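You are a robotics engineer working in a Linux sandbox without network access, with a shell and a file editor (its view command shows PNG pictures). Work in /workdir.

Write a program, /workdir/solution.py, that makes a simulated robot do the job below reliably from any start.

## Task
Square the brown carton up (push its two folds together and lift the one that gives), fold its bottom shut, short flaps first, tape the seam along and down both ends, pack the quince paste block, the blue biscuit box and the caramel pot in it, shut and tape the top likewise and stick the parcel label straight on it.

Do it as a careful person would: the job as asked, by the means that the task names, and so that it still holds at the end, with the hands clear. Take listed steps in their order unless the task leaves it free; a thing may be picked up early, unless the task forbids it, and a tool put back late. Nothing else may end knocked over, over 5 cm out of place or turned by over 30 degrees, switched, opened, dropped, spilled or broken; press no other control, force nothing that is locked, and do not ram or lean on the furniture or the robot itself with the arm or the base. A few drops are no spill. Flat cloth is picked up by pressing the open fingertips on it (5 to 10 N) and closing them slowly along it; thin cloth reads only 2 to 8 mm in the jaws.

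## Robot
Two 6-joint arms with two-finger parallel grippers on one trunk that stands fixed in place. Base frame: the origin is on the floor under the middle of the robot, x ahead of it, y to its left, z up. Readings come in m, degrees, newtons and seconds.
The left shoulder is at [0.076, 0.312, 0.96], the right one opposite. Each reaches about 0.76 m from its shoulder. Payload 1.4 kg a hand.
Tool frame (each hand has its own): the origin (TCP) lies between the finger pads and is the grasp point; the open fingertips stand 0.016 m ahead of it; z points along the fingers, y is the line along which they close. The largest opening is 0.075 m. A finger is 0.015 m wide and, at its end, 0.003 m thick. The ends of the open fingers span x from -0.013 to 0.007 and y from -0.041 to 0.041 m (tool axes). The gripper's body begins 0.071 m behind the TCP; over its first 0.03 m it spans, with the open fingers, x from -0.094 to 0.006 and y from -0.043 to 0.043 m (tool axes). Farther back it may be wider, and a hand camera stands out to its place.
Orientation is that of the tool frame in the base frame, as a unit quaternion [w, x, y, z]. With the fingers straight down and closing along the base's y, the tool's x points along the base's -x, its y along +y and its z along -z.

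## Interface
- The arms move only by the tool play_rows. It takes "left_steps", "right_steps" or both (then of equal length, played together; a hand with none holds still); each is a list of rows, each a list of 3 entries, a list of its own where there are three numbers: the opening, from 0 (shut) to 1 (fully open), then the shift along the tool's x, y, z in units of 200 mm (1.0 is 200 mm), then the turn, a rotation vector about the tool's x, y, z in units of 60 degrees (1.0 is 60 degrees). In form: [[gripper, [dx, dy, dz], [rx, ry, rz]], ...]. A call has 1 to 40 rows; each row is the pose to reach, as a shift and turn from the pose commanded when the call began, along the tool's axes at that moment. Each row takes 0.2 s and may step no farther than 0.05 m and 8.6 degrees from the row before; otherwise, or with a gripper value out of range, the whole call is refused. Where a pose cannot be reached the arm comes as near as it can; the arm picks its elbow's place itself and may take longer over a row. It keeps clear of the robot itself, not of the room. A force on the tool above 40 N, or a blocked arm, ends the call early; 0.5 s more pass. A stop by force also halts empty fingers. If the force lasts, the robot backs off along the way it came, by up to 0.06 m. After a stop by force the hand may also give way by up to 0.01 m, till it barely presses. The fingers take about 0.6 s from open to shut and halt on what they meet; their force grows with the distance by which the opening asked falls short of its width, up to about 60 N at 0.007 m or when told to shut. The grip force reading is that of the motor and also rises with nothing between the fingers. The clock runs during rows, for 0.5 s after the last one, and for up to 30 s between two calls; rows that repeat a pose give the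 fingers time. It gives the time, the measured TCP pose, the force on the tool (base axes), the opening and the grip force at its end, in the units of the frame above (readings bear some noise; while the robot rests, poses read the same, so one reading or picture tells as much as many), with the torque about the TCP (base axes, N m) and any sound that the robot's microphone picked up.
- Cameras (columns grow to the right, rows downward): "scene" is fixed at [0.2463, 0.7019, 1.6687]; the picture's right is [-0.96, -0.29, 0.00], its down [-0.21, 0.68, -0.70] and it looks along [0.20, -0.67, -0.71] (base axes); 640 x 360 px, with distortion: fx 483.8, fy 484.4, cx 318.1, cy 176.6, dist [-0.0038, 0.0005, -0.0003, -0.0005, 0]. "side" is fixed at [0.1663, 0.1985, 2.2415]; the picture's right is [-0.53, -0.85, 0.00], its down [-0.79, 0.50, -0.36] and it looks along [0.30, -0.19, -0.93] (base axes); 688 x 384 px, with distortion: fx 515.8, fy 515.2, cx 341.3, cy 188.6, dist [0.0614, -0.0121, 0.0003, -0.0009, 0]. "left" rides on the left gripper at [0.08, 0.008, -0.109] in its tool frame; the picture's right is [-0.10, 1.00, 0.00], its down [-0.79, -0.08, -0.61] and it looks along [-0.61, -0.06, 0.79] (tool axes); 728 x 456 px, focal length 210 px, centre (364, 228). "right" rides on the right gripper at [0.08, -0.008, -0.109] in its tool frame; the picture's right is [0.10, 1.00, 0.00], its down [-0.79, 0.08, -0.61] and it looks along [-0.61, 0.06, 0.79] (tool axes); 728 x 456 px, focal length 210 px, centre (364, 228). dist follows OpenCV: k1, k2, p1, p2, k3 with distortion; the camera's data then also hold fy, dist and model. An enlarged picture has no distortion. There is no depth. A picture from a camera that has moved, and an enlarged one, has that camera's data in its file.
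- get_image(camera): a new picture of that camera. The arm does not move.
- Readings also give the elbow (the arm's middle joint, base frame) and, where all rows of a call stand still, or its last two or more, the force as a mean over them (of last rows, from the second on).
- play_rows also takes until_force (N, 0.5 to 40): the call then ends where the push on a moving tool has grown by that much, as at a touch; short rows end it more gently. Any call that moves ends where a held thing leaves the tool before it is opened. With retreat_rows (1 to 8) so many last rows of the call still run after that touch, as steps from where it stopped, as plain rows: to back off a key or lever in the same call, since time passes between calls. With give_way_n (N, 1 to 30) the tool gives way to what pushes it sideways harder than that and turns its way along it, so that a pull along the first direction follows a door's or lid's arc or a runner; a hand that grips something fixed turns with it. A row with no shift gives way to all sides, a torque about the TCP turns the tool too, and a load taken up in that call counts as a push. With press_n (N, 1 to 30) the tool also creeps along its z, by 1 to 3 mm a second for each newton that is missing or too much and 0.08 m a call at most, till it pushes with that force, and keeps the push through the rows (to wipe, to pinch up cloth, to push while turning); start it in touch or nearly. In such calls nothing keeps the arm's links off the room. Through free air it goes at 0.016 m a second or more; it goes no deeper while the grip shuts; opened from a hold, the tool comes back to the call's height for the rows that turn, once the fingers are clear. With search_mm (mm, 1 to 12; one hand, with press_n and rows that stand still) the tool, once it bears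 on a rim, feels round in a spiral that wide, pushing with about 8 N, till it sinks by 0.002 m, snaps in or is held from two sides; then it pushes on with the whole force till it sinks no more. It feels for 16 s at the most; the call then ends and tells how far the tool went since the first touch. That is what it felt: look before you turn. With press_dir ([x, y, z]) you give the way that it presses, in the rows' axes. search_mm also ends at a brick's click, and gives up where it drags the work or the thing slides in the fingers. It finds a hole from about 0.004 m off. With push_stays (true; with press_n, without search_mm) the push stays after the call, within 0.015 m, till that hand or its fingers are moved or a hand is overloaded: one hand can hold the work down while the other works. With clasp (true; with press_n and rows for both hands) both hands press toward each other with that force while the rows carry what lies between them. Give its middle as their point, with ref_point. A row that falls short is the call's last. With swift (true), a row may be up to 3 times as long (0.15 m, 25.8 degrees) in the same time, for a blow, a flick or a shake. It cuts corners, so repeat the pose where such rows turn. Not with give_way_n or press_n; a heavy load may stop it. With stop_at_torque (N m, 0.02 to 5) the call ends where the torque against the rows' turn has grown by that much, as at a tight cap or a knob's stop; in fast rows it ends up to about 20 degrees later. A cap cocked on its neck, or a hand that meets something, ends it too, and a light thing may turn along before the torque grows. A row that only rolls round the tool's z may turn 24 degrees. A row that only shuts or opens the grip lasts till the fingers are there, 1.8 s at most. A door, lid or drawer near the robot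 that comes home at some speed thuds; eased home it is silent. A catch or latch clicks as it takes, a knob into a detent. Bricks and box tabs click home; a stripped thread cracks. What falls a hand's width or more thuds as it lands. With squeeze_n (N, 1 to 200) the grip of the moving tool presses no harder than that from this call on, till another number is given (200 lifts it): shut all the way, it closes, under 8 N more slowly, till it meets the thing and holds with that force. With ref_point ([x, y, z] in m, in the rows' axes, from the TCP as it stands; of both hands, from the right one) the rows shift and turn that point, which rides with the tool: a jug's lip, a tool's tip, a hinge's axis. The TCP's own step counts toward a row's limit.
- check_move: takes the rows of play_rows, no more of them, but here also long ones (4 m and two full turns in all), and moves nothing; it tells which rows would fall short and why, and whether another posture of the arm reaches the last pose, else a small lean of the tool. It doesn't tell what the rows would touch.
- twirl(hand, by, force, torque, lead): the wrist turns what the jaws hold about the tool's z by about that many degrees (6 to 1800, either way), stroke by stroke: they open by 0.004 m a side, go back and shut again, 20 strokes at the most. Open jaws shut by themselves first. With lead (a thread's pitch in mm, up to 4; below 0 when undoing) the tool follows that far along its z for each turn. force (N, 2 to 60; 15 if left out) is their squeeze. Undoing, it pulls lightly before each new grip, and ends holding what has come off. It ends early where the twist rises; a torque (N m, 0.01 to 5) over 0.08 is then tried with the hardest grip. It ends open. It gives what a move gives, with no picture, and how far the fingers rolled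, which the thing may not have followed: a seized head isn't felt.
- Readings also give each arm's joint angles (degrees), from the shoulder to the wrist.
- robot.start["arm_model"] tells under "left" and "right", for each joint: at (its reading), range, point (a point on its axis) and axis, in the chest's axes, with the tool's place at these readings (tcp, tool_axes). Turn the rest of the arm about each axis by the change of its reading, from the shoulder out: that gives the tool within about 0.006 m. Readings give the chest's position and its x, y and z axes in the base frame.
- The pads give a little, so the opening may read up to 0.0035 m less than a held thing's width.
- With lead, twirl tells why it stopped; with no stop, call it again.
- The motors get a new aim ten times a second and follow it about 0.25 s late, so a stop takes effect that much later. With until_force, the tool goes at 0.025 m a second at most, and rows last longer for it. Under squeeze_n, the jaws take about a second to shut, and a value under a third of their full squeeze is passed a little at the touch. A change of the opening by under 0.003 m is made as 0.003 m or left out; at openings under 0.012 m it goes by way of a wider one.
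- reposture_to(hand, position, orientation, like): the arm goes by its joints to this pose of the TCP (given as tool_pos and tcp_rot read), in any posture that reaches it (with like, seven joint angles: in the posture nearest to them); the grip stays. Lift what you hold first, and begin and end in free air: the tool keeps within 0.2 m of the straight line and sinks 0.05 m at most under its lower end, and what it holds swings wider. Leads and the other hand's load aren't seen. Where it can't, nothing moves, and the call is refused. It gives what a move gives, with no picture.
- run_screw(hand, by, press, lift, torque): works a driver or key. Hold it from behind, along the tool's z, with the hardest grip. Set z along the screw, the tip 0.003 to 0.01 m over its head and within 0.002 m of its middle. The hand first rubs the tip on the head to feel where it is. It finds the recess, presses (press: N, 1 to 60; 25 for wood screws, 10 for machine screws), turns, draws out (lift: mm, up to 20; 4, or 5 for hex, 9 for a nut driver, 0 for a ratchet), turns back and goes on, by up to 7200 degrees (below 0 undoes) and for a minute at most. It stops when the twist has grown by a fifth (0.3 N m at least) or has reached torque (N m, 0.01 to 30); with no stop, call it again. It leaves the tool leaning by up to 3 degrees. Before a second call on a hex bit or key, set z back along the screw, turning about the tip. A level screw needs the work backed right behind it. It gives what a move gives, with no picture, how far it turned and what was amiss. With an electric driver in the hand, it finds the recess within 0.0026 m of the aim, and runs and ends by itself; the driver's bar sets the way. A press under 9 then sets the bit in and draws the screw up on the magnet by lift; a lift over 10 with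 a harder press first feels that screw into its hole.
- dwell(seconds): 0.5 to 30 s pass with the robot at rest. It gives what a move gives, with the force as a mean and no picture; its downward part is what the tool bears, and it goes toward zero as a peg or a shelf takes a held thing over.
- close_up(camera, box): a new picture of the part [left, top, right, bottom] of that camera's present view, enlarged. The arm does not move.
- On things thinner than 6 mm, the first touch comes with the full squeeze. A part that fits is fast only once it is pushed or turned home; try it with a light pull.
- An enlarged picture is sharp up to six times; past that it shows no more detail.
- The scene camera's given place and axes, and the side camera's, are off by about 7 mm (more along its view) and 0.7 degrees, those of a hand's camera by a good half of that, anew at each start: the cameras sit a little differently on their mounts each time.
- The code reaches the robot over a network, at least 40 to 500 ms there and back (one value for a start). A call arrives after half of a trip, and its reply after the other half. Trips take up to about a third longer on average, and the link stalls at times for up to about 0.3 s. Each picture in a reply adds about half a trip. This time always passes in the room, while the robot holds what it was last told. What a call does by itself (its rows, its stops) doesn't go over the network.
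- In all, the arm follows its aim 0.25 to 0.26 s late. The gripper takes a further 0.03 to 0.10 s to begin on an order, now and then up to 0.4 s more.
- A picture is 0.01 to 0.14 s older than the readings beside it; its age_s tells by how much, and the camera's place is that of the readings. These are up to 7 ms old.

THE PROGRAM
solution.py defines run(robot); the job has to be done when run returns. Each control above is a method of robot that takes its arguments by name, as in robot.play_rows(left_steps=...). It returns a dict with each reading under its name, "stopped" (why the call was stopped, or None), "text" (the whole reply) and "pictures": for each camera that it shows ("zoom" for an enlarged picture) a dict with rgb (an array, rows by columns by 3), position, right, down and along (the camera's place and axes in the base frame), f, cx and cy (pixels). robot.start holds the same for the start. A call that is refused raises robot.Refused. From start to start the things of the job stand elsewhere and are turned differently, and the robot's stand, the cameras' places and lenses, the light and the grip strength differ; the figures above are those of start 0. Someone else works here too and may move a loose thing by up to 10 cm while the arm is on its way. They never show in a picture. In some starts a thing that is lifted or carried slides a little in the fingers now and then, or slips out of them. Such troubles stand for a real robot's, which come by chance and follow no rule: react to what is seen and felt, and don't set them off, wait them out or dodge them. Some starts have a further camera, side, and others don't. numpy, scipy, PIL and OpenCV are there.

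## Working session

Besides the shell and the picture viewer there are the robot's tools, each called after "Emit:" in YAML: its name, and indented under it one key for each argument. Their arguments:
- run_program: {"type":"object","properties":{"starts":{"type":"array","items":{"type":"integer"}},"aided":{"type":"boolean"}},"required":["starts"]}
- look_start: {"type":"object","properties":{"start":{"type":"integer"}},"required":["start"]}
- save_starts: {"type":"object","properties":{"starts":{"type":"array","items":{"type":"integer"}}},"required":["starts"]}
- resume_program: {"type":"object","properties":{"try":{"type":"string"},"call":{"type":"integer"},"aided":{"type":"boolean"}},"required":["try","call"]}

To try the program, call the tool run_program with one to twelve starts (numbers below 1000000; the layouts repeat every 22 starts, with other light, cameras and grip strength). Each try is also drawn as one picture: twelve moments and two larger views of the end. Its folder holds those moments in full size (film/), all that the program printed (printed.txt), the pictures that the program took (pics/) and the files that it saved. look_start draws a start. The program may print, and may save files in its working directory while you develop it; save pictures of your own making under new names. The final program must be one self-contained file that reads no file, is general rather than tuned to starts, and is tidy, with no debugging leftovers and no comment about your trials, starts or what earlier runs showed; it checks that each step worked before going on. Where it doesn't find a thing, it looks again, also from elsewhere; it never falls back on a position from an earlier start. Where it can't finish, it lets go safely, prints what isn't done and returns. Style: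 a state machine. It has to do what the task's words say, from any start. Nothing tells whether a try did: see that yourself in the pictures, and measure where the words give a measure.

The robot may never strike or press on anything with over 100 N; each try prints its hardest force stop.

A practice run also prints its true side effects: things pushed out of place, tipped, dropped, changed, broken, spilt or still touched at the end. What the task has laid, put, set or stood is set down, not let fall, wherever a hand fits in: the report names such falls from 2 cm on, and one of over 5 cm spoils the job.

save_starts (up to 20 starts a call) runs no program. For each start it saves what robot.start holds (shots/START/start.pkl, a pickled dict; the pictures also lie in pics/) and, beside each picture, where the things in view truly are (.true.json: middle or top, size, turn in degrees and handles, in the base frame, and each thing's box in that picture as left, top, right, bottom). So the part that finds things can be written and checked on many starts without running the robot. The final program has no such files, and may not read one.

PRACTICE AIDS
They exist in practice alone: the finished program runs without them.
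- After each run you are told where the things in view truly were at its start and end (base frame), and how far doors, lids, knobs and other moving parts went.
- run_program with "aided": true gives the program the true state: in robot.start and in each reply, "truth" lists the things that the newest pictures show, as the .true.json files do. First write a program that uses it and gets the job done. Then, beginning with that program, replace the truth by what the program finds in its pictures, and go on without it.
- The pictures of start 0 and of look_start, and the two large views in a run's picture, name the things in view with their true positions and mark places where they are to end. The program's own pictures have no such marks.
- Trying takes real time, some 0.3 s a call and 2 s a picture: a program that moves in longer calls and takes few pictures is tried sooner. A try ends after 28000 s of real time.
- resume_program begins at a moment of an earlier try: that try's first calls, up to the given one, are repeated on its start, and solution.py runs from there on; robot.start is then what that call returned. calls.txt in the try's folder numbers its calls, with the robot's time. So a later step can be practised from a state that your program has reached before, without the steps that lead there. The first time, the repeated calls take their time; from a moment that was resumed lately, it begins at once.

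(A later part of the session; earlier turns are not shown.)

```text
truly, parts that move: brown carton front bottom flap turns from 90 (shut) to 0 (open) degrees: 0 at the start, -1.5 to 90.4 on the way, 90 at the end; brown carton left bottom flap turns from 90 (shut) to 0 (open) degrees: 0 at the start, 0 to 118.2 on the way, 89.7 at the end; brown carton back bottom flap turns from 90 (shut) to 0 (open) degrees: 0 at the start, -12.6 to 90.4 on the way, 90 at the end; brown carton right bottom flap turns from 90 (shut) to 0 (open) degrees: -0 at the start, -0 to 117.2 on the way, 89.7 at the end; brown carton left wall turns from 90 (shut) to 0 (open) degrees: 2 at the start, 2 to 135 on the way, 89.6 at the end; brown carton back wall turns from 90 (shut) to 0 (open) degrees: 178 at the start, 45 to 178 on the way, 90.4 at the end; brown carton right wall turns from 90 (shut) to 0 (open) degrees: 2 at the start, 2 to 135 on the way, 89.6 at the end; brown carton left top flap turns from 90 (shut) to 0 (open) degrees: 0 at the start, -74.3 to 117.6 on the way, 89.9 at the end
The job is done.

start 127: the program ran to its end; ended at 1096 s after 588 calls; force stops 0; side effects: none; picture: runs/128_start127/film.png
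truly, at the start (base frame, m): brown carton middle [0.452, -0.148, 0.742], turned -76.0 degrees; quince paste block middle [0.464, 0.109, 0.758], turned -156.0 degrees; brown carton inside top [0.409, -0.16, 0.813], turned -76.0 degrees; blue biscuit box middle [0.675, 0.213, 0.761], turned -93.0 degrees; caramel pot middle [0.479, 0.22, 0.764], turned 71.0 degrees; parcel label middle [0.67, 0.068, 0.815], turned -93.0 degrees; brown carton left bottom flap middle [0.364, -0.135, 0.748], turned to 0.0 degrees (shut 90.0, open 0.0); brown carton front bottom flap middle [0.369, -0.17, 0.742], turned to 0.0 degrees (shut 90.0, open 0.0); brown carton left wall middle [0.444, -0.114, 0.748], turned to 2.0 degrees (shut 90.0, open 0.0); brown carton back bottom flap middle [0.403, -0.305, 0.751], turned to 0.0 degrees (shut 90.0, open 0.0); brown carton back wall middle [0.487, -0.284, 0.751], turned to 178.0 degrees (shut 90.0, open 0.0); brown carton right bottom flap middle [0.416, -0.338, 0.744], turned to -0.0 degrees (shut 90.0, open 0.0); brown carton left top flap middle [0.523, -0.094, 0.748], turned to 0.0 degrees (shut 90.0, open 0.0); brown carton front top flap middle [0.536, -0.127, 0.742], turned to 0.0 degrees (shut 90.0, open 0.0); brown carton right wall middle [0.496, -0.318, 0.744], turned to 2.0 degrees (shut 90.0, open 0.0); brown carton back top flap middle [0.571, -0.263, 0.751], turned to 0.0 degrees (shut 90.0, open 0.0)
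truly, at the end (base frame, m): brown carton middle [0.499, -0.101, 0.792], turned -9.0 degrees; blue biscuit box middle [0.53, -0.176, 0.768], turned 172.0 degrees; caramel pot middle [0.422, -0.167, 0.771], turned 77.0 degrees; parcel label middle [0.496, -0.147, 0.845], turned -98.0 degrees; brown carton left top flap middle [0.419, -0.162, 0.839], turned to 89.9 degrees (shut 90.0, open 0.0); brown carton back top flap middle [0.485, -0.208, 0.843], turned to 90.2 degrees (shut 90.0, open 0.0); brown carton back wall middle [0.479, -0.244, 0.792], turned to 90.6 degrees (shut 90.0, open 0.0); brown carton left wall middle [0.384, -0.157, 0.792], turned to 89.4 degrees (shut 90.0, open 0.0); brown carton front top flap middle [0.494, -0.137, 0.843], turned to 90.2 degrees (shut 90.0, open 0.0); brown carton right top flap middle [0.56, -0.183, 0.839], turned to 89.9 degrees (shut 90.0, open 0.0); brown carton left bottom flap middle [0.419, -0.162, 0.745], turned to 89.7 degrees (shut 90.0, open 0.0); brown carton back bottom flap middle [0.485, -0.208, 0.742], turned to 90.0 degrees (shut 90.0, open 0.0); brown carton right wall middle [0.595, -0.189, 0.792], turned to 89.4 degrees (shut 90.0, open 0.0); brown carton front bottom flap middle [0.494, -0.137, 0.742], turned to 90.0 degrees (shut 90.0, open 0.0)
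truly, parts that move: brown carton left bottom flap turns from 90 (shut) to 0 (open) degrees: 0 at the start, -0.1 to 117.1 on the way, 89.7 at the end; brown carton front bottom flap turns from 90 (shut) to 0 (open) degrees: 0 at the start, -1.4 to 90.4 on the way, 90 at the end; brown carton left wall turns from 90 (shut) to 0 (open) degrees: 2 at the start, 2 to 135 on the way, 89.4 at the end; brown carton back bottom flap turns from 90 (shut) to 0 (open) degrees: 0 at the start, -11.7 to 90.4 on the way, 90 at the end; brown carton back wall turns from 90 (shut) to 0 (open) degrees: 178 at the start, 45 to 178 on the way, 90.6 at the end; brown carton right bottom flap turns from 90 (shut) to 0 (open) degrees: -0 at the start, -0 to 117.3 on the way, 89.7 at the end; brown carton left top flap turns from 90 (shut) to 0 (open) degrees: 0 at the start, -80.1 to 117.7 on the way, 89.9 at the end; brown carton front top flap turns from 90 (shut) to 0 (open) degrees: 0 at the start, -21.3 to 90.4 on the way, 90.2 at the end
clear: the biscuit box has moved
The job is done.

start 128: the program ran to its end; ended at 1071 s after 620 calls; force stops 0; side effects: none; picture: runs/128_start128/film.png
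truly, at the start (base frame, m): brown carton middle [0.5, -0.276, 0.742], turned -76.0 degrees; quince paste block middle [0.38, -0.03, 0.758], turned 18.0 degrees; brown carton inside top [0.457, -0.287, 0.813], turned -76.0 degrees; blue biscuit box middle [0.501, -0.059, 0.761], turned -91.0 degrees; caramel pot middle [0.558, 0.065, 0.764], turned -84.0 degrees; parcel label middle [0.665, -0.085, 0.815], turned -72.0 degrees; brown carton left bottom flap middle [0.411, -0.263, 0.748], turned to 0.0 degrees (shut 90.0, open 0.0); brown carton front bottom flap middle [0.416, -0.298, 0.742], turned to 0.0 degrees (shut 90.0, open 0.0); brown carton left wall middle [0.491, -0.242, 0.748], turned to 2.0 degrees (shut 90.0, open 0.0); brown carton back bottom flap middle [0.451, -0.433, 0.751], turned to 0.0 degrees (shut 90.0, open 0.0); brown carton left top flap middle [0.571, -0.222, 0.748], turned to 0.0 degrees (shut 90.0, open 0.0); brown carton front top flap middle [0.583, -0.255, 0.742], turned to 0.0 degrees (shut 90.0, open 0.0); brown carton right bottom flap middle [0.463, -0.466, 0.744], turned to -0.0 degrees (shut 90.0, open 0.0); brown carton back wall middle [0.534, -0.412, 0.751], turned to 178.0 degrees (shut 90.0, open 0.0); brown carton right wall middle [0.543, -0.446, 0.744], turned to 2.0 degrees (shut 90.0, open 0.0); brown carton back top flap middle [0.618, -0.39, 0.751], turned to 0.0 degrees (shut 90.0, open 0.0)
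truly, at the end (base frame, m): brown carton middle [0.502, -0.14, 0.792], turned -14.0 degrees; parcel label middle [0.495, -0.185, 0.845], turned -104.0 degrees; brown carton left top flap middle [0.416, -0.193, 0.839], turned to 89.9 degrees (shut 90.0, open 0.0); brown carton back top flap middle [0.477, -0.245, 0.843], turned to 90.2 degrees (shut 90.0, open 0.0); brown carton back wall middle [0.468, -0.28, 0.792], turned to 90.4 degrees (shut 90.0, open 0.0); brown carton left wall middle [0.381, -0.185, 0.792], turned to 89.6 degrees (shut 90.0, open 0.0); brown carton front top flap middle [0.493, -0.175, 0.843], turned to 90.2 degrees (shut 90.0, open 0.0); brown carton right top flap middle [0.554, -0.227, 0.839], turned to 89.9 degrees (shut 90.0, open 0.0); brown carton right wall middle [0.589, -0.236, 0.792], turned to 89.6 degrees (shut 90.0, open 0.0)
truly, parts that move: brown carton left bottom flap turns from 90 (shut) to 0 (open) degrees: 0 at the start, -0.1 to 117.1 on the way, 89.7 at the end; brown carton front bottom flap turns from 90 (shut) to 0 (open) degrees: 0 at the start, 0 to 90.4 on the way, 90 at the end; brown carton left wall turns from 90 (shut) to 0 (open) degrees: 2 at the start, 2 to 135 on the way, 89.6 at the end; brown carton back bottom flap turns from 90 (shut) to 0 (open) degrees: 0 at the start, -11.8 to 90.3 on the way, 90 at the end; brown carton left top flap turns from 90 (shut) to 0 (open) degrees: 0 at the start, -76.9 to 117.6 on the way, 89.9 at the end; brown carton front top flap turns from 90 (shut) to 0 (open) degrees: 0 at the start, -17.8 to 90.4 on the way, 90.2 at the end; brown carton right bottom flap turns from 90 (shut) to 0 (open) degrees: -0 at the start, -0 to 117.9 on the way, 89.7 at the end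; brown carton back wall turns from 90 (shut) to 0 (open) degrees: 178 at the start, 45 to 178 on the way, 90.4 at the end
tape: the tape doesn't stick
The job is done.

start 129: the program ran to its end; ended at 858 s after 491 calls; force stops 0; side effects: none; picture: runs/128_start129/film.png
truly, at the start (base frame, m): brown carton middle [0.425, -0.08, 0.742], turned -90.0 degrees; quince paste block middle [0.511, 0.296, 0.758], turned -148.0 degrees; brown carton inside top [0.38, -0.08, 0.813], turned -90.0 degrees; blue biscuit box middle [0.32, 0.164, 0.761], turned 138.0 degrees; caramel pot middle [0.375, 0.326, 0.764], turned -109.0 degrees; parcel label middle [0.615, 0.11, 0.815], turned -90.0 degrees; brown carton front bottom flap middle [0.339, -0.08, 0.742], turned to 0.0 degrees (shut 90.0, open 0.0); brown carton left bottom flap middle [0.343, -0.045, 0.748], turned to 0.0 degrees (shut 90.0, open 0.0); brown carton back bottom flap middle [0.339, -0.22, 0.751], turned to 0.0 degrees (shut 90.0, open 0.0); brown carton left wall middle [0.425, -0.045, 0.748], turned to 2.0 degrees (shut 90.0, open 0.0); brown carton right bottom flap middle [0.343, -0.255, 0.744], turned to -0.0 degrees (shut 90.0, open 0.0); brown carton back wall middle [0.425, -0.22, 0.751], turned to 178.0 degrees (shut 90.0, open 0.0); brown carton right wall middle [0.425, -0.255, 0.744], turned to 2.0 degrees (shut 90.0, open 0.0); brown carton left top flap middle [0.507, -0.045, 0.748], turned to 0.0 degrees (shut 90.0, open 0.0); brown carton front top flap middle [0.511, -0.08, 0.742], turned to 0.0 degrees (shut 90.0, open 0.0); brown carton back top flap middle [0.511, -0.22, 0.751], turned to 0.0 degrees (shut 90.0, open 0.0)
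truly, at the end (base frame, m): brown carton middle [0.477, -0.108, 0.792], turned -9.0 degrees; quince paste block middle [0.483, -0.183, 0.806], turned -9.0 degrees; brown carton inside top [0.465, -0.179, 0.748], turned -9.0 degrees; blue biscuit box middle [0.497, -0.182, 0.768], turned -9.0 degrees; caramel pot middle [0.404, -0.17, 0.771], turned 136.0 degrees; parcel label middle [0.474, -0.154, 0.845], turned -98.0 degrees; brown carton back top flap middle [0.461, -0.215, 0.843], turned to 90.2 degrees (shut 90.0, open 0.0); brown carton left top flap middle [0.396, -0.168, 0.839], turned to 89.9 degrees (shut 90.0, open 0.0); brown carton back wall middle [0.455, -0.25, 0.792], turned to 90.5 degrees (shut 90.0, open 0.0); brown carton left wall middle [0.36, -0.162, 0.792], turned to 89.5 degrees (shut 90.0, open 0.0); brown carton front top flap middle [0.471, -0.143, 0.843], turned to 90.2 degrees (shut 90.0, open 0.0); brown carton right top flap middle [0.536, -0.19, 0.839], turned to 89.9 degrees (shut 90.0, open 0.0); red tape gun middle [0.463, -0.468, 0.769], turned 10.0 degrees; brown carton left bottom flap middle [0.396, -0.168, 0.745], turned to 89.7 degrees (shut 90.0, open 0.0); brown carton back bottom flap middle [0.461, -0.215, 0.742], turned to 90.0 degrees (shut 90.0, open 0.0); brown carton right wall middle [0.572, -0.196, 0.792], turned to 89.5 degrees (shut 90.0, open 0.0)
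truly, parts that move: brown carton front bottom flap turns from 90 (shut) to 0 (open) degrees: 0 at the start, 0 to 90.4 on the way, 90 at the end; brown carton left bottom flap turns from 90 (shut) to 0 (open) degrees: 0 at the start, 0 to 116.1 on the way, 89.7 at the end; brown carton back bottom flap turns from 90 (shut) to 0 (open) degrees: 0 at the start, -12.2 to 90.4 on the way, 90 at the end; brown carton left wall turns from 90 (shut) to 0 (open) degrees: 2 at the start, 2 to 135 on the way, 89.5 at the end; brown carton right bottom flap turns from 90 (shut) to 0 (open) degrees: -0 at the start, -0 to 117.5 on the way, 89.7 at the end; brown carton back wall turns from 90 (shut) to 0 (open) degrees: 178 at the start, 45 to 178 on the way, 90.5 at the end; brown carton right wall turns from 90 (shut) to 0 (open) degrees: 2 at the start, 2 to 135 on the way, 89.5 at the end; brown carton left top flap turns from 90 (shut) to 0 (open) degrees: 0 at the start, -72.9 to 118.1 on the way, 89.9 at the end
The job is done.

start 130: the program ran to its end; ended at 892 s after 502 calls; force stops 0; side effects: none; picture: runs/128_start130/film.png
truly, at the start (base frame, m): brown carton middle [0.493, -0.135, 0.742], turned -85.0 degrees; quince paste block middle [0.351, 0.084, 0.758], turned -114.0 degrees; brown carton inside top [0.448, -0.139, 0.813], turned -85.0 degrees; blue biscuit box middle [0.494, 0.097, 0.761], turned 32.0 degrees; caramel pot middle [0.385, 0.242, 0.764], turned -4.0 degrees; parcel label middle [0.63, 0.049, 0.815], turned -114.0 degrees; brown carton left bottom flap middle [0.407, -0.108, 0.748], turned to 0.0 degrees (shut 90.0, open 0.0); brown carton front bottom flap middle [0.407, -0.143, 0.742], turned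 to 0.0 degrees (shut 90.0, open 0.0); brown carton back bottom flap middle [0.42, -0.282, 0.751], turned to 0.0 degrees (shut 90.0, open 0.0); brown carton left wall middle [0.489, -0.1, 0.748], turned to 2.0 degrees (shut 90.0, open 0.0); brown carton right bottom flap middle [0.427, -0.317, 0.744], turned to -0.0 degrees (shut 90.0, open 0.0); brown carton back wall middle [0.506, -0.274, 0.751], turned to 178.0 degrees (shut 90.0, open 0.0); brown carton right wall middle [0.509, -0.309, 0.744], turned to 2.0 degrees (shut 90.0, open 0.0); label feeder middle [0.654, 0.038, 0.777], turned -114.0 degrees; brown carton left top flap middle [0.571, -0.092, 0.748], turned to 0.0 degrees (shut 90.0, open 0.0); brown carton front top flap middle [0.579, -0.127, 0.742], turned to 0.0 degrees (shut 90.0, open 0.0)
truly, at the end (base frame, m): brown carton middle [0.505, -0.103, 0.792], turned -9.0 degrees; quince paste block middle [0.516, -0.176, 0.806], turned 171.0 degrees; brown carton inside top [0.494, -0.174, 0.748], turned -9.0 degrees; blue biscuit box middle [0.522, -0.178, 0.768], turned 171.0 degrees; caramel pot middle [0.43, -0.167, 0.771], turned -103.0 degrees; parcel label middle [0.499, -0.147, 0.845], turned -99.0 degrees; brown carton left top flap middle [0.424, -0.162, 0.839], turned to 89.9 degrees (shut 90.0, open 0.0); brown carton back top flap middle [0.488, -0.21, 0.843], turned to 90.2 degrees (shut 90.0, open 0.0); brown carton back wall middle [0.482, -0.245, 0.792], turned to 90.2 degrees (shut 90.0, open 0.0); brown carton left wall middle [0.388, -0.157, 0.792], turned to 89.8 degrees (shut 90.0, open 0.0); brown carton front top flap middle [0.5, -0.138, 0.843], turned to 90.2 degrees (shut 90.0, open 0.0); brown carton right top flap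 middle [0.564, -0.185, 0.839], turned to 89.9 degrees (shut 90.0, open 0.0); red tape gun middle [0.453, -0.513, 0.769], turned 4.0 degrees; brown carton left bottom flap middle [0.424, -0.162, 0.745], turned to 89.7 degrees (shut 90.0, open 0.0); brown carton back bottom flap middle [0.488, -0.21, 0.742], turned to 90.0 degrees (shut 90.0, open 0.0); brown carton right wall middle [0.599, -0.191, 0.792], turned to 89.8 degrees (shut 90.0, open 0.0)
truly, parts that move: brown carton left bottom flap turns from 90 (shut) to 0 (open) degrees: 0 at the start, 0 to 117.6 on the way, 89.7 at the end; brown carton front bottom flap turns from 90 (shut) to 0 (open) degrees: 0 at the start, 0 to 90.4 on the way, 90 at the end; brown carton back bottom flap turns from 90 (shut) to 0 (open) degrees: 0 at the start, -12.8 to 90.4 on the way, 90 at the end; brown carton left wall turns from 90 (shut) to 0 (open) degrees: 2 at the start, 2 to 135 on the way, 89.8 at the end; brown carton right bottom flap turns from 90 (shut) to 0 (open) degrees: -0 at the start, -0 to 117.4 on the way, 89.7 at the end; brown carton back wall turns from 90 (shut) to 0 (open) degrees: 178 at the start, 45 to 178 on the way, 90.2 at the end; brown carton right wall turns from 90 (shut) to 0 (open) degrees: 2 at the start, 2 to 135 on the way, 89.8 at the end; brown carton left top flap turns from 90 (shut) to 0 (open) degrees: 0 at the start, -76.5 to 117.5 on the way, 89.9 at the end
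The job is done.

start 131: the program ran to its end; ended at 1063 s after 547 calls; force stops 0; side effects: none; picture: runs/128_start131/film.png
truly, at the start (base frame, m): brown carton middle [0.455, -0.134, 0.742], turned -63.0 degrees; quince paste block middle [0.389, 0.071, 0.758], turned 145.0 degrees; brown carton inside top [0.415, -0.154, 0.813], turned -63.0 degrees; blue biscuit box middle [0.535, 0.156, 0.761], turned 152.0 degrees; caramel pot middle [0.389, 0.191, 0.764], turned -143.0 degrees; parcel label middle [0.668, 0.186, 0.815], turned -100.0 degrees; brown carton left bottom flap middle [0.366, -0.14, 0.748], turned to 0.0 degrees (shut 90.0, open 0.0); brown carton front bottom flap middle [0.378, -0.173, 0.742], turned to 0.0 degrees (shut 90.0, open 0.0); brown carton left wall middle [0.439, -0.103, 0.748], turned to 2.0 degrees (shut 90.0, open 0.0); brown carton back bottom flap middle [0.441, -0.298, 0.751], turned to 0.0 degrees (shut 90.0, open 0.0); brown carton back wall middle [0.518, -0.259, 0.751], turned to 178.0 degrees (shut 90.0, open 0.0); brown carton left top flap middle [0.513, -0.065, 0.748], turned to 0.0 degrees (shut 90.0, open 0.0); brown carton front top flap middle [0.532, -0.095, 0.742], turned to 0.0 degrees (shut 90.0, open 0.0); brown carton back top flap middle [0.595, -0.22, 0.751], turned to 0.0 degrees (shut 90.0, open 0.0); red tape gun middle [0.536, -0.507, 0.769], turned -4.0 degrees
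truly, at the end (base frame, m): brown carton middle [0.492, -0.106, 0.792], turned -8.0 degrees; quince paste block middle [0.501, -0.18, 0.806], turned -8.0 degrees; brown carton inside top [0.483, -0.177, 0.748], turned -8.0 degrees; blue biscuit box middle [0.51, -0.184, 0.768], turned -8.0 degrees; caramel pot middle [0.417, -0.173, 0.771], turned 75.0 degrees; parcel label middle [0.488, -0.151, 0.845], turned -98.0 degrees; brown carton left top flap middle [0.413, -0.168, 0.839], turned to 89.9 degrees (shut 90.0, open 0.0); brown carton back top flap middle [0.478, -0.213, 0.843], turned to 90.2 degrees (shut 90.0, open 0.0); brown carton back wall middle [0.473, -0.249, 0.792], turned to 90.5 degrees (shut 90.0, open 0.0); brown carton left wall middle [0.377, -0.163, 0.792], turned to 89.5 degrees (shut 90.0, open 0.0); brown carton front top flap middle [0.488, -0.142, 0.843], turned to 90.2 degrees (shut 90.0, open 0.0); brown carton right top flap middle [0.553, -0.188, 0.839], turned to 89.9 degrees (shut 90.0, open 0.0); brown carton left bottom flap middle [0.413, -0.168, 0.745], turned to 89.7 degrees (shut 90.0, open 0.0); brown carton back bottom flap middle [0.478, -0.213, 0.742], turned to 90.0 degrees (shut 90.0, open 0.0); brown carton right wall middle [0.589, -0.193, 0.792], turned to 89.5 degrees (shut 90.0, open 0.0); brown carton front bottom flap middle [0.488, -0.142, 0.742], turned to 90.0 degrees (shut 90.0, open 0.0)
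truly, parts that move: brown carton left bottom flap turns from 90 (shut) to 0 (open) degrees: 0 at the start, 0 to 117.7 on the way, 89.7 at the end; brown carton front bottom flap turns from 90 (shut) to 0 (open) degrees: 0 at the start, -1.5 to 90.4 on the way, 90 at the end; brown carton left wall turns from 90 (shut) to 0 (open) degrees: 2 at the start, 2 to 135 on the way, 89.5 at the end; brown carton back bottom flap turns from 90 (shut) to 0 (open) degrees: 0 at the start, -11.9 to 90.4 on the way, 90 at the end; brown carton back wall turns from 90 (shut) to 0 (open) degrees: 178 at the start, 45 to 178 on the way, 90.5 at the end; brown carton left top flap turns from 90 (shut) to 0 (open) degrees: 0 at the start, -72.3 to 117.5 on the way, 89.9 at the end; brown carton front top flap turns from 90 (shut) to 0 (open) degrees: 0 at the start, -19.8 to 90.4 on the way, 90.2 at the end; brown carton back top flap turns from 90 (shut) to 0 (open) degrees: 0 at the start, -15.4 to 90.4 on the way, 90.2 at the end
The job is done.

start 132: the program ran to its end; ended at 928 s after 551 calls; force stops 0; side effects: none; picture: runs/128_start132/film.png
truly, at the start (base frame, m): brown carton middle [0.511, -0.118, 0.742], turned -80.0 degrees; quince paste block middle [0.629, 0.25, 0.758], turned 25.0 degrees; brown carton inside top [0.467, -0.125, 0.813], turned -80.0 degrees; blue biscuit box middle [0.497, 0.12, 0.761], turned -5.0 degrees; caramel pot middle [0.458, 0.241, 0.764], turned 73.0 degrees; parcel label middle [0.722, 0.029, 0.815], turned -103.0 degrees; brown carton front bottom flap middle [0.426, -0.132, 0.742], turned to 0.0 degrees (shut 90.0, open 0.0); brown carton left bottom flap middle [0.424, -0.097, 0.748],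 turned to 0.0 degrees (shut 90.0, open 0.0); brown carton back bottom flap middle [0.449, -0.27, 0.751], turned to 0.0 degrees (shut 90.0, open 0.0); brown carton right bottom flap middle [0.459, -0.304, 0.744], turned to -0.0 degrees (shut 90.0, open 0.0); brown carton left wall middle [0.505, -0.083, 0.748], turned to 2.0 degrees (shut 90.0, open 0.0); brown carton back wall middle [0.534, -0.256, 0.751], turned to 178.0 degrees (shut 90.0, open 0.0); brown carton right wall middle [0.54, -0.291, 0.744], turned to 2.0 degrees (shut 90.0, open 0.0); brown carton left top flap middle [0.586, -0.069, 0.748], turned to 0.0 degrees (shut 90.0, open 0.0); brown carton front top flap middle [0.596, -0.103, 0.742], turned to 0.0 degrees (shut 90.0, open 0.0); brown carton back top flap middle [0.62, -0.241, 0.751], turned to 0.0 degrees (shut 90.0, open 0.0)
truly, at the end (base frame, m): brown carton middle [0.504, -0.104, 0.792], turned -8.0 degrees; quince paste block middle [0.516, -0.181, 0.806], turned 172.0 degrees; parcel label middle [0.498, -0.145, 0.845], turned -98.0 degrees; brown carton left top flap middle [0.424, -0.164, 0.839], turned to 89.9 degrees (shut 90.0, open 0.0); brown carton back top flap middle [0.489, -0.211, 0.843], turned to 90.2 degrees (shut 90.0, open 0.0); brown carton back wall middle [0.483, -0.246, 0.792], turned to 90.1 degrees (shut 90.0, open 0.0); brown carton left wall middle [0.388, -0.159, 0.792], turned to 89.9 degrees (shut 90.0, open 0.0); brown carton front top flap middle [0.499, -0.139, 0.843], turned to 90.3 degrees (shut 90.0, open 0.0); brown carton right top flap middle [0.564, -0.185, 0.839], turned to 89.9 degrees (shut 90.0, open 0.0); brown carton right wall middle [0.6, -0.191, 0.792], turned to 89.9 degrees (shut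 90.0, open 0.0)
truly, parts that move: brown carton front bottom flap turns from 90 (shut) to 0 (open) degrees: 0 at the start, -0.8 to 90.3 on the way, 90 at the end; brown carton left bottom flap turns from 90 (shut) to 0 (open) degrees: 0 at the start, 0 to 117.6 on the way, 89.7 at the end; brown carton back bottom flap turns from 90 (shut) to 0 (open) degrees: 0 at the start, -11.3 to 90.4 on the way, 90 at the end; brown carton right bottom flap turns from 90 (shut) to 0 (open) degrees: -0 at the start, -0 to 117.4 on the way, 89.7 at the end; brown carton left wall turns from 90 (shut) to 0 (open) degrees: 2 at the start, 2 to 135 on the way, 89.9 at the end; brown carton back wall turns from 90 (shut) to 0 (open) degrees: 178 at the start, 45 to 178 on the way, 90.1 at the end; brown carton right wall turns from 90 (shut) to 0 (open) degrees: 2 at the start, 2 to 135 on the way, 89.9 at the end; brown carton left top flap turns from 90 (shut) to 0 (open) degrees: 0 at the start, -78.4 to 117.4 on the way, 89.9 at the end
clear: stopped in row 5 (left hand): the held thing left the tool; the commanded pose is now the measured one
The job is done.

start 133: the program ran to its end; ended at 876 s after 510 calls; force stops 0; side effects: none; picture: runs/128_start133/film.png
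truly, at the start (base frame, m): brown carton middle [0.447, -0.064, 0.742], turned -113.0 degrees; quince paste block middle [0.468, 0.321, 0.758], turned 143.0 degrees; brown carton inside top [0.406, -0.047, 0.813], turned -113.0 degrees; blue biscuit box middle [0.396, 0.164, 0.761], turned 11.0 degrees; caramel pot middle [0.505, 0.212, 0.764], turned -101.0 degrees; parcel label middle [0.624, 0.188, 0.815], turned -119.0 degrees; brown carton back bottom flap middle [0.313, -0.159, 0.751], turned to 0.0 degrees (shut 90.0, open 0.0); brown carton back wall middle [0.392, -0.193, 0.751], turned to 178.0 degrees (shut 90.0, open 0.0); brown carton front bottom flap middle [0.368, -0.03, 0.742], turned to 0.0 degrees (shut 90.0, open 0.0); brown carton left bottom flap middle [0.385, 0.0, 0.748], turned to 0.0 degrees (shut 90.0, open 0.0); brown carton left wall middle [0.461, -0.032, 0.748], turned to 2.0 degrees (shut 90.0, open 0.0); brown carton back top flap middle [0.471, -0.227, 0.751], turned to 0.0 degrees (shut 90.0, open 0.0); brown carton front top flap middle [0.527, -0.098, 0.742], turned to 0.0 degrees (shut 90.0, open 0.0); brown carton left top flap middle [0.537, -0.065, 0.748], turned to 0.0 degrees (shut 90.0, open 0.0); label feeder middle [0.647, 0.176, 0.777], turned -119.0 degrees; carton leaflet middle [0.746, -0.184, 0.873], turned -95.0 degrees
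truly, at the end (base frame, m): brown carton middle [0.507, -0.109, 0.792], turned -9.0 degrees; quince paste block middle [0.521, -0.185, 0.806], turned -8.0 degrees; blue biscuit box middle [0.527, -0.186, 0.768], turned 171.0 degrees; caramel pot middle [0.436, -0.173, 0.771], turned 159.0 degrees; parcel label middle [0.502, -0.157, 0.845], turned -99.0 degrees; brown carton left top flap middle [0.426, -0.168, 0.839], turned to 89.9 degrees (shut 90.0, open 0.0); brown carton back top flap middle [0.491, -0.215, 0.843], turned to 90.2 degrees (shut 90.0, open 0.0); brown carton left wall middle [0.391, -0.163, 0.792], turned to 89.6 degrees (shut 90.0, open 0.0); brown carton back wall middle [0.486, -0.251, 0.792], turned to 90.4 degrees (shut 90.0, open 0.0); brown carton front top flap middle [0.502, -0.144, 0.843], turned to 90.3 degrees (shut 90.0, open 0.0); brown carton right top flap middle [0.567, -0.191, 0.839], turned to 89.9 degrees (shut 90.0, open 0.0); brown carton left bottom flap middle [0.426, -0.168, 0.745], turned to 89.7 degrees (shut 90.0, open 0.0); brown carton back bottom flap middle [0.491, -0.215, 0.742], turned to 90.0 degrees (shut 90.0, open 0.0); label feeder middle [0.647, 0.176, 0.777], turned -119.0 degrees; red tape gun middle [0.53, -0.504, 0.769], turned 8.0 degrees; brown carton right wall middle [0.602, -0.197, 0.792], turned to 89.6 degrees (shut 90.0, open 0.0)
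truly, parts that move: brown carton back bottom flap turns from 90 (shut) to 0 (open) degrees: 0 at the start, -12.9 to 90.4 on the way, 90 at the end; brown carton back wall turns from 90 (shut) to 0 (open) degrees: 178 at the start, 45 to 178 on the way, 90.4 at the end; brown carton front bottom flap turns from 90 (shut) to 0 (open) degrees: 0 at the start, -0.3 to 90.4 on the way, 90 at the end; brown carton left bottom flap turns from 90 (shut) to 0 (open) degrees: 0 at the start, 0 to 117.7 on the way, 89.7 at the end; brown carton left wall turns from 90 (shut) to 0 (open) degrees: 2 at the start, 2 to 135 on the way, 89.6 at the end; brown carton back top flap turns from 90 (shut) to 0 (open) degrees: 0 at the start, -14.8 to 90.4 on the way, 90.2 at the end; brown carton front top flap turns from 90 (shut) to 0 (open) degrees: 0 at the start, -22.4 to 90.4 on the way, 90.3 at the end; brown carton left top flap turns from 90 (shut) to 0 (open) degrees: 0 at the start, -71.8 to 117.7 on the way, 89.9 at the end
The job is done.

start 134: the program ran to its end; ended at 741 s after 591 calls; force stops 0; side effects: none; picture: runs/128_start134/film.png
truly, at the start (base frame, m): brown carton middle [0.492, -0.266, 0.742], turned -84.0 degrees; quince paste block middle [0.4, -0.07, 0.758], turned 143.0 degrees; brown carton inside top [0.448, -0.271, 0.813], turned -84.0 degrees; blue biscuit box middle [0.526, 0.034, 0.761], turned -80.0 degrees; caramel pot middle [0.39, 0.123, 0.764], turned -27.0 degrees; parcel label middle [0.659, -0.113, 0.815], turned -70.0 degrees; brown carton left bottom flap middle [0.407, -0.24, 0.748], turned to 0.0 degrees (shut 90.0, open 0.0); brown carton front bottom flap middle [0.407, -0.275, 0.742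], turned to 0.0 degrees (shut 90.0, open 0.0); brown carton left wall middle [0.488, -0.231, 0.748], turned to 2.0 degrees (shut 90.0, open 0.0); brown carton back bottom flap middle [0.422, -0.415, 0.751], turned to 0.0 degrees (shut 90.0, open 0.0); brown carton left top flap middle [0.57, -0.222, 0.748], turned to 0.0 degrees (shut 90.0, open 0.0); brown carton right bottom flap middle [0.43, -0.449, 0.744], turned to -0.0 degrees (shut 90.0, open 0.0); brown carton back wall middle [0.508, -0.405, 0.751], turned to 178.0 degrees (shut 90.0, open 0.0); brown carton front top flap middle [0.578, -0.256, 0.742], turned to 0.0 degrees (shut 90.0, open 0.0); brown carton right wall middle [0.512, -0.44, 0.744], turned to 2.0 degrees (shut 90.0, open 0.0)
truly, at the end (base frame, m): brown carton middle [0.347, 0.014, 0.792], turned 88.0 degrees; quince paste block middle [0.341, 0.224, 0.758], turned -90.0 degrees; brown carton inside top [0.419, 0.012, 0.748], turned 88.0 degrees; blue biscuit box middle [0.449, 0.255, 0.761], turned -1.0 degrees; caramel pot middle [0.541, 0.258, 0.764], turned 107.0 degrees; parcel label middle [0.659, -0.113, 0.815], turned -70.0 degrees; brown carton right top flap middle [0.422, 0.14, 0.868], turned to -35.3 degrees (shut 90.0, open 0.0); brown carton front top flap middle [0.346, 0.014, 0.879], turned to -0.8 degrees (shut 90.0, open 0.0); brown carton right wall middle [0.422, 0.12, 0.792], turned to 89.5 degrees (shut 90.0, open 0.0); brown carton left top flap middle [0.416, -0.116, 0.867], turned to -38.0 degrees (shut 90.0, open 0.0); brown carton back top flap middle [0.491, 0.011, 0.879], turned to -0.0 degrees (shut 90.0, open 0.0); brown carton right bottom flap middle [0.421, 0.084, 0.746], turned to 89.9 degrees (shut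 90.0, open 0.0); brown carton left wall middle [0.416, -0.094, 0.792], turned to 89.5 degrees (shut 90.0, open 0.0); brown carton back wall middle [0.491, 0.011, 0.792], turned to 90.5 degrees (shut 90.0, open 0.0); brown carton front bottom flap middle [0.383, 0.013, 0.742], turned to 90.2 degrees (shut 90.0, open 0.0); brown carton back bottom flap middle [0.455, 0.012, 0.742], turned to 90.2 degrees (shut 90.0, open 0.0)
truly, parts that move: brown carton left bottom flap turns from 90 (shut) to 0 (open) degrees: 0 at the start, 0 to 117.6 on the way, 89.9 at the end; brown carton front bottom flap turns from 90 (shut) to 0 (open) degrees: 0 at the start, -0.7 to 90.4 on the way, 90.2 at the end; brown carton left wall turns from 90 (shut) to 0 (open) degrees: 2 at the start, 2 to 135 on the way, 89.5 at the end; brown carton back bottom flap turns from 90 (shut) to 0 (open) degrees: 0 at the start, -11.6 to 90.3 on the way, 90.2 at the end; brown carton left top flap turns from 90 (shut) to 0 (open) degrees: 0 at the start, -77.6 to 3 on the way, -38 at the end; brown carton right bottom flap turns from 90 (shut) to 0 (open) degrees: -0 at the start, -0 to 117.3 on the way, 89.9 at the end; brown carton back wall turns from 90 (shut) to 0 (open) degrees: 178 at the start, 45 to 178 on the way, 90.5 at the end; brown carton front top flap turns from 90 (shut) to 0 (open) degrees: 0 at the start, -0.9 to 4.7 on the way, -0.8 at the end
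pack: the carton has moved
pack: the carton has moved
recover: the caramel pot is not to be seen
recover: the caramel pot is not to be seen
recover: the caramel pot is not to be seen
recover: the caramel pot is not to be seen
recover: the caramel pot is not to be seen
Given up at 'recover'. Not done: caramel pot packed, biscuit box packed, quince paste block packed, top taped, labelled.

start 135: the program ran to its end; ended at 1001 s after 534 calls; force stops 0; side effects: none; picture: runs/128_start135/film.png
truly, at the start (base frame, m): brown carton middle [0.483, -0.252, 0.742], turned -97.0 degrees; quince paste block middle [0.457, 0.197, 0.758], turned 27.0 degrees; brown carton inside top [0.439, -0.246, 0.813], turned -97.0 degrees; blue biscuit box middle [0.495, -0.01, 0.761], turned 64.0 degrees; caramel pot middle [0.577, 0.13, 0.764], turned 35.0 degrees; parcel label middle [0.755, 0.008, 0.815], turned -111.0 degrees; brown carton left bottom flap middle [0.406, -0.207, 0.748], turned to 0.0 degrees (shut 90.0, open 0.0); brown carton front bottom flap middle [0.397, -0.241, 0.742], turned to 0.0 degrees (shut 90.0, open 0.0); brown carton left wall middle [0.487, -0.217, 0.748], turned to 2.0 degrees (shut 90.0, open 0.0); brown carton back bottom flap middle [0.38, -0.38, 0.751], turned to 0.0 degrees (shut 90.0, open 0.0); brown carton left top flap middle [0.569, -0.227, 0.748], turned to 0.0 degrees (shut 90.0, open 0.0); brown carton right bottom flap middle [0.38, -0.415, 0.744], turned to -0.0 degrees (shut 90.0, open 0.0); brown carton back wall middle [0.466, -0.391, 0.751], turned to 178.0 degrees (shut 90.0, open 0.0); brown carton front top flap middle [0.569, -0.262, 0.742], turned to 0.0 degrees (shut 90.0, open 0.0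); brown carton right wall middle [0.462, -0.426, 0.744], turned to 2.0 degrees (shut 90.0, open 0.0); brown carton back top flap middle [0.552, -0.401, 0.751], turned to 0.0 degrees (shut 90.0, open 0.0)
truly, at the end (base frame, m): brown carton middle [0.5, -0.104, 0.792], turned -9.0 degrees; quince paste block middle [0.505, -0.178, 0.806], turned 172.0 degrees; brown carton inside top [0.489, -0.175, 0.748], turned -9.0 degrees; blue biscuit box middle [0.515, -0.179, 0.767], turned 171.0 degrees; caramel pot middle [0.427, -0.169, 0.771], turned 56.0 degrees; parcel label middle [0.493, -0.148, 0.845], turned -99.0 degrees; brown carton left top flap middle [0.419, -0.164, 0.839], turned to 89.9 degrees (shut 90.0, open 0.0); brown carton back top flap middle [0.483, -0.21, 0.843], turned to 90.2 degrees (shut 90.0, open 0.0); brown carton back wall middle [0.478, -0.246, 0.792], turned to 89.8 degrees (shut 90.0, open 0.0); brown carton left wall middle [0.383, -0.159, 0.792], turned to 90.2 degrees (shut 90.0, open 0.0); brown carton front top flap middle [0.495, -0.139, 0.843], turned to 90.3 degrees (shut 90.0, open 0.0); brown carton right top flap middle [0.559, -0.185, 0.839], turned to 89.9 degrees (shut 90.0, open 0.0); brown carton left bottom flap middle [0.419, -0.164, 0.745], turned to 89.7 degrees (shut 90.0, open 0.0); brown carton back bottom flap middle [0.483, -0.21, 0.742], turned to 90.0 degrees (shut 90.0, open 0.0); brown carton right wall middle [0.595, -0.191, 0.792], turned to 90.2 degrees (shut 90.0, open 0.0); brown carton front bottom flap middle [0.495, -0.139, 0.742], turned to 90.0 degrees (shut 90.0, open 0.0)
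truly, parts that move: brown carton left bottom flap turns from 90 (shut) to 0 (open) degrees: 0 at the start, 0 to 117.3 on the way, 89.7 at the end; brown carton front bottom flap turns from 90 (shut) to 0 (open) degrees: 0 at the start, -0.7 to 90.4 on the way, 90 at the end; brown carton left wall turns from 90 (shut) to 0 (open) degrees: 2 at the start, 2 to 135 on the way, 90.2 at the end; brown carton back bottom flap turns from 90 (shut) to 0 (open) degrees: 0 at the start, -12.3 to 90.4 on the way, 90 at the end; brown carton left top flap turns from 90 (shut) to 0 (open) degrees: 0 at the start, -72.3 to 117.4 on the way, 89.9 at the end; brown carton right bottom flap turns from 90 (shut) to 0 (open) degrees: -0 at the start, -0 to 117.3 on the way, 89.7 at the end; brown carton back wall turns from 90 (shut) to 0 (open) degrees: 178 at the start, 45 to 178 on the way, 89.8 at the end; brown carton front top flap turns from 90 (shut) to 0 (open) degrees: 0 at the start, -20.1 to 90.4 on the way, 90.3 at the end
The job is done.
```

```bash
cd /workdir/src; cat ends.py; python3 ends.py 128; cp /tmp/m.png /tmp/ends128.png; ls /workdir/runs/128_start134/ /workdir/runs/128_start134/pics | head -30; ls /workdir/runs/128_start134/pics | wc -l; cat k_pack.py
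```

```text
import sys,glob,os,numpy as np,cv2
from PIL import Image
run=sys.argv[1]; cam=sys.argv[2] if len(sys.argv)>2 else 'zoom'; ims=[]
for d in sorted(glob.glob(f'/workdir/runs/{run}_start*'),key=lambda d:int(d.split('start')[1])):
    p=sorted(glob.glob(d+f'/pics/*_{cam}.png'),key=lambda p:int(os.path.basename(p).split('_')[0]))[-1]
    im=np.array(Image.open(p).convert('RGB')); h,w=im.shape[:2]
    im=cv2.resize(im[int(h*.1):int(h*.9),int(w/2-h*.45):int(w/2+h*.45)],(360,320),interpolation=cv2.INTER_AREA) if cam=='zoom' else cv2.resize(im[:300,120:600],(400,250),interpolation=cv2.INTER_AREA)
    im=np.clip((im/255.)**0.8*255,0,255).astype('u1'); cv2.putText(im,d.split('start')[1],(4,18),0,0.6,(255,255,0),2); ims.append(im)
while len(ims)%4: ims.append(ims[0]*0)
Image.fromarray(np.vstack([np.hstack(ims[i:i+4]) for i in range(0,len(ims),4)])).save('/tmp/m.png')
/workdir/runs/128_start134/:
calls.txt
film
film.png
pics
printed.txt
solution.py

/workdir/runs/128_start134/pics:
000_left.json
000_left.png
000_right.json
000_right.png
000_scene.json
000_scene.png
000_side.json
000_side.png
004_scene.json
004_scene.png
005_right.json
005_right.png
006_left.json
006_left.png
007_side.json
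007_side.png
009_right.json
009_right.png
010_left.json
010_left.png
013_right.json
536


# ================================================================ turning the carton over and packing it

PACKING = {POT: (-0.066, 0.0), BISCUITS: (0.032, 0.0), QUINCE: (0.032, 0.042)}   # in this order: place along the seam, height above the floor
TURNING_DEPTH, TURNING_WIDTH = 0.066, 0.045                                       # below the rim; between a hand's fingertips


def sideways(hand, tip, inward, camera, tilt):
    """The pose whose fingers point inward and down by the tilt, as far as the wrist can swing."""
    T = at_point(tip, aim(inward, camera))
    for _ in range(3):
        ahead = unit((apply(T, WRIST_IN_TOOL) - arm_base(hand)) * (1, 1, 0))
        share = max(inward @ ahead, 0.12)
        z = math.sqrt(1 - share ** 2) * side_of(hand) * cross(ahead, Z) + share * ahead - max(math.tan(math.radians(tilt)), 0.3 * share) * Z
        T = at_point(tip, aim(z, camera), vec(-0.003, 0, 0.016))
    return T


def clasping(rig, width):
    """What gives both hands' commands for the long walls on either side of a frame F in the carton."""
    def clasp(F, roll, tilt, push=7.0, gap=0.0):
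        stage = {}
        for h in HANDS:
            out = side_of(h) * F[:3, 1]
            T = sideways(h, F[:3, 3] + (SHORT / 2 + CARD + gap) * out, -out, F[:3, :3] @ rot(Y, roll) @ X, tilt)
            stage[h] = rig.order(h, shifted(T, abs(T[:3, 1] @ out) * width / 2 * out), push * (0.07 * Z - out))
        return stage
    return clasp


def cramped(rig, stage):
    """Whether the right wrist would come too near to the robot's body."""
    wrist = chain("right", rig.motors("right", stage["right"]))[0][3] + rig.shift["right"] * X
    return clearance(pose(wrist), vec((0, 0, 0, 0.041)), [ROBOT_BODY]) < 0


def turning_hold(scene):
    """How far beyond its middle the carton has to be clasped for turning, lest the right wrist be cramped."""
    clasp = clasping(scene.rig, TURNING_WIDTH)
    return next((along for along in (0, 0.007, 0.014, 0.021)
                 if not cramped(scene.rig, clasp(scene.rim() @ pose((along, 0, -TURNING_DEPTH)), 0, 7, 0, 0.022))), 0.028)


def turn_over(scene):
    """Clasps the carton by its long walls, rolls it over in the air and sets it on its taped bottom."""
    rig, clasp, along, x = scene.rig, clasping(scene.rig, TURNING_WIDTH), turning_hold(scene), packing_spot(scene)[0] + 0.01
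    first, high = scene.rim() @ pose((along, 0, -TURNING_DEPTH)), pose((0.43, 0, TABLE + 0.185))
    last = pose((x - along, -0.07, TABLE + TURNING_DEPTH + CARD))
    arrive(scene, {h: TURNING_WIDTH for h in HANDS}, **clasp(first, 0, 7, 0, 0.022))
    rig.go(clasp(first, 0, 7, 0), clasp(first, 0, 7), step=0.008)
    rig.go(*[clasp(shifted(blend(first, high, s), 0.015 * sind(180 * s) * Z), 0, 7 - 7 * s) for s in np.linspace(0.1, 1, 10)], step=0.015)
    rig.go(*[clasp(high, roll, 0) for roll in range(10, 181, 10)], turn=6)
    rig.go(*[clasp(blend(high, shifted(last, 0.02 * Z), s), 180, 20 * s) for s in np.linspace(0.2, 1, 5)], step=0.015)
    rig.go(clasp(shifted(last, -0.003 * Z), 180, 20), step=0.006)
    rig.go(clasp(last, 180, 20, 0), clasp(last, 180, 20, 0, 0.025), step=0.008)
    rig.go(clasp(shifted(last, 0.17 * Z), 180, 30, 0, 0.04))
    scene.box, scene.legs = vec(x, -0.07, 0, scene.box[3], *UPRIGHT), False


def push_end(scene, along):
    """Pushes the packed carton along its seam with the right hand's open fingers on the rim of an end wall."""
    rig, W, sense = scene.rig, scene.rim(), np.sign(along)
    bearing = vec(-0.034 if along > 0 else 0.006, 0, -0.009)

    def pushing(ahead, up=0.0, force=0.0):
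        T = W @ at_point((sense * (ahead - LONG / 2 - CARD), 0, up), aim(toward(0, 68), -Z), bearing)
        return rig.order("right", T, sense * force * W[:3, 0], bearing)
    arrive(scene, {"right": 0.075}, right=pushing(-0.035, 0.03))
    rig.move("right", pushing(-0.035), pushing(0, force=3), pushing(abs(along), force=4), step=0.01)
    rig.move("right", pushing(abs(along) - 0.025), pushing(abs(along) - 0.025, 0.12), step=0.015)
    scene.box[:3] += along * W[:3, 0]


def shove(scene, spot):
    """Slides the folded carton toward a spot, either along its seam or across it, between both hands."""
    rig, W, here, clasp = scene.rig, scene.rim(), scene.box[:3], clasping(scene.rig, 0.075)
    turn = wrap(spot[2] - here[2], 180)
    ways = np.column_stack([toward(here[2]), toward(here[2] + 90 + turn / 2)])
    along, across = np.linalg.solve(ways[:2], (spot - here)[:2])
    lengthwise = abs(along) > min(0.05, max(abs(across), abs(turn) / 300))
    if lengthwise and not scene.legs:
        push_end(scene, along)
        return
    change = ways[:, 0] * along if lengthwise else ways[:, 1] * across + turn * Z
    holds = [pose((x, 0, -0.06 if scene.legs else -0.022)) for x in (0, 0.015, 0.03)]
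    hold = next((F for F in holds if not cramped(rig, clasp(W @ F, 90, 50, 0, 0.02))), holds[-1])
    way = [rim_frame(here + s * change, scene.legs) @ hold for s in np.linspace(0, 1, 9)]
    arrive(scene, {h: 0.075 for h in HANDS}, **clasp(way[0], 90, 50, 0, 0.02))
    rig.go(clasp(way[0], 90, 50, 0), *[clasp(F, 90, 50, 6) for F in way], clasp(way[-1], 90, 50, 0), clasp(way[-1], 90, 50, 0, 0.02), step=0.01)
    rig.go(clasp(shifted(way[-1], 0.13 * Z), 90, 50, 0, 0.03))
    scene.box[:3] += change


def shift_open_carton(scene, spot):
    """Slides the open carton to a spot by the middle of a long flap."""
    rig = scene.rig
    carry_by_flap(scene, spot, pose((0.01, 0.072, 0.052), lean_axes(30, 0, 180)))
    rig.jaws(right=0.03)
    rig.move("right", rig.eased("right", rig.cmd["right"] @ pose(-0.075 * Z)))


def take_again(scene, name, G):
    """Takes hold of a thing that has fallen into the carton, if the hand has room there; returns its frame or None."""
    rig, W, view = scene.rig, scene.rim(), scene.rig.look("left")
    walls = [block(W, middle, size) for s in (-1, 1) for middle, size in (((0, s * (SHORT / 2 + 0.01), -0.015), (LONG, 0.02, HIGH + FLAP)),
                                                                          ((s * (LONG / 2 + 0.01), 0, -HIGH / 2), (0.02, SHORT, HIGH)))]
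    play = (vec(LONG, SHORT) - KINDS[name].size[:2]) / 2 + 0.004
    frames = [W @ placed(0, 0, 2 * CARD - HIGH + level, yaw) for level in {0, PACKING[name][1]} for yaw in ([0] if name == POT else range(-48, 49, 4))]
    shifts = (np.arange(-play[0], play[0], 0.003), np.arange(-play[1], play[1], 0.0025), (0,))
    shift, plain, S = max(((*best_shift(view, [KINDS[name].face], F, shifts, 0), F) for F in frames), key=lambda found: found[1])
    S = S @ pose(shift)
    way = [shifted(S @ G, up * Z) for up in (0.1, 0.05, 0.03, 0)]
    print('   inside', fm(1000 * (inv(W) @ S)[:3, 3]), '%.0f %.2f' % (heading((inv(W) @ S)[:3, 0]), plain), true_slide(rig, name, S))
    if plain < 0.62 or rig.room("left", S @ G) < 1 or min(clearance(T, OPEN_HAND, walls) for T in way) < -0.004:
        return None
    rig.move("left", *[rig.eased("left", T) for T in way[:3]], step=0.015)
    rig.settle(left=way[2])
    rig.move("left", shifted(rig.cmd["left"], -0.03 * Z), step=0.01)
    rig.jaws(GOODS_SQUEEZE, left=0)
    return S


def pack(scene, name):
    """Sets a thing down at its place in the carton; it comes from the table, or from where it has fallen in."""
    rig, (along, level), G = scene.rig, PACKING[name], goods_grip(name, PACKING_TILT[name])
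    E = scene.rim() @ pose((along, 0, 2 * CARD - HIGH + level))

    def above(height):
        """The hand's pose with the thing so high over its place; higher up it keeps nearer to the middle."""
        return rig.eased("left", E @ pose((-along * np.interp(height + level, (0.02, 0.12), (0, 0.45)), 0, height)) @ G)
    over = above(0.19 - level)
    if name in scene.places:
        S, _ = take_goods(scene, name, lambda place: next(iter(grasps(rig, name, place, [PACKING_TILT[name]], surroundings(scene, name))), None))
        rig.travel(carrying=True, left=[*[rig.eased("left", shifted(S @ G, up * Z)) for up in (0.04, 0.12, 0.2)], over])
        scene.confirm_carton(["left"])
        G = present_grip(rig, name, G)
        rig.move("left", above(0.17 - level), above(0.125 - level), above(0.075 - level), above(0.018), step=0.015, carrying=True)
    else:
        rig.travel({"left": 0.075}, left=[rig.eased("left", shifted(over, 0.06 * Z)), over])
        S = take_again(scene, name, G)
        if S is None:
            print(f"The {name} stays as it has fallen into the carton.")
            return
        rig.move("left", rig.eased("left", shifted(S @ G, (E[2, 3] - S[2, 3] + 0.04) * Z)), above(0.04), above(0.018), step=0.015, carrying=True)
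    rig.settle(left=above(0.018))
    rig.move("left", shifted(rig.cmd["left"], -0.021 * Z), step=0.008)
    print('   down', fm(1000 * (inv(E) @ rig.tool("left") @ inv(G))[:3, 3]))
    if rig.opening("left") < KINDS[name].size[1] / 2:
        raise Trouble(f"the {name} has slipped out")
    if (inv(E) @ rig.tool("left") @ inv(G))[2, 3] > 0.016:
        raise Trouble(f"the {name} doesn't go down into the carton")
    scene.put_back["left"] = None
    scene.places.pop(name, None)
    rig.jaws(left=0.072)
    rig.move("left", above(0.05), above(0.125 - level), over, step=0.02)
```

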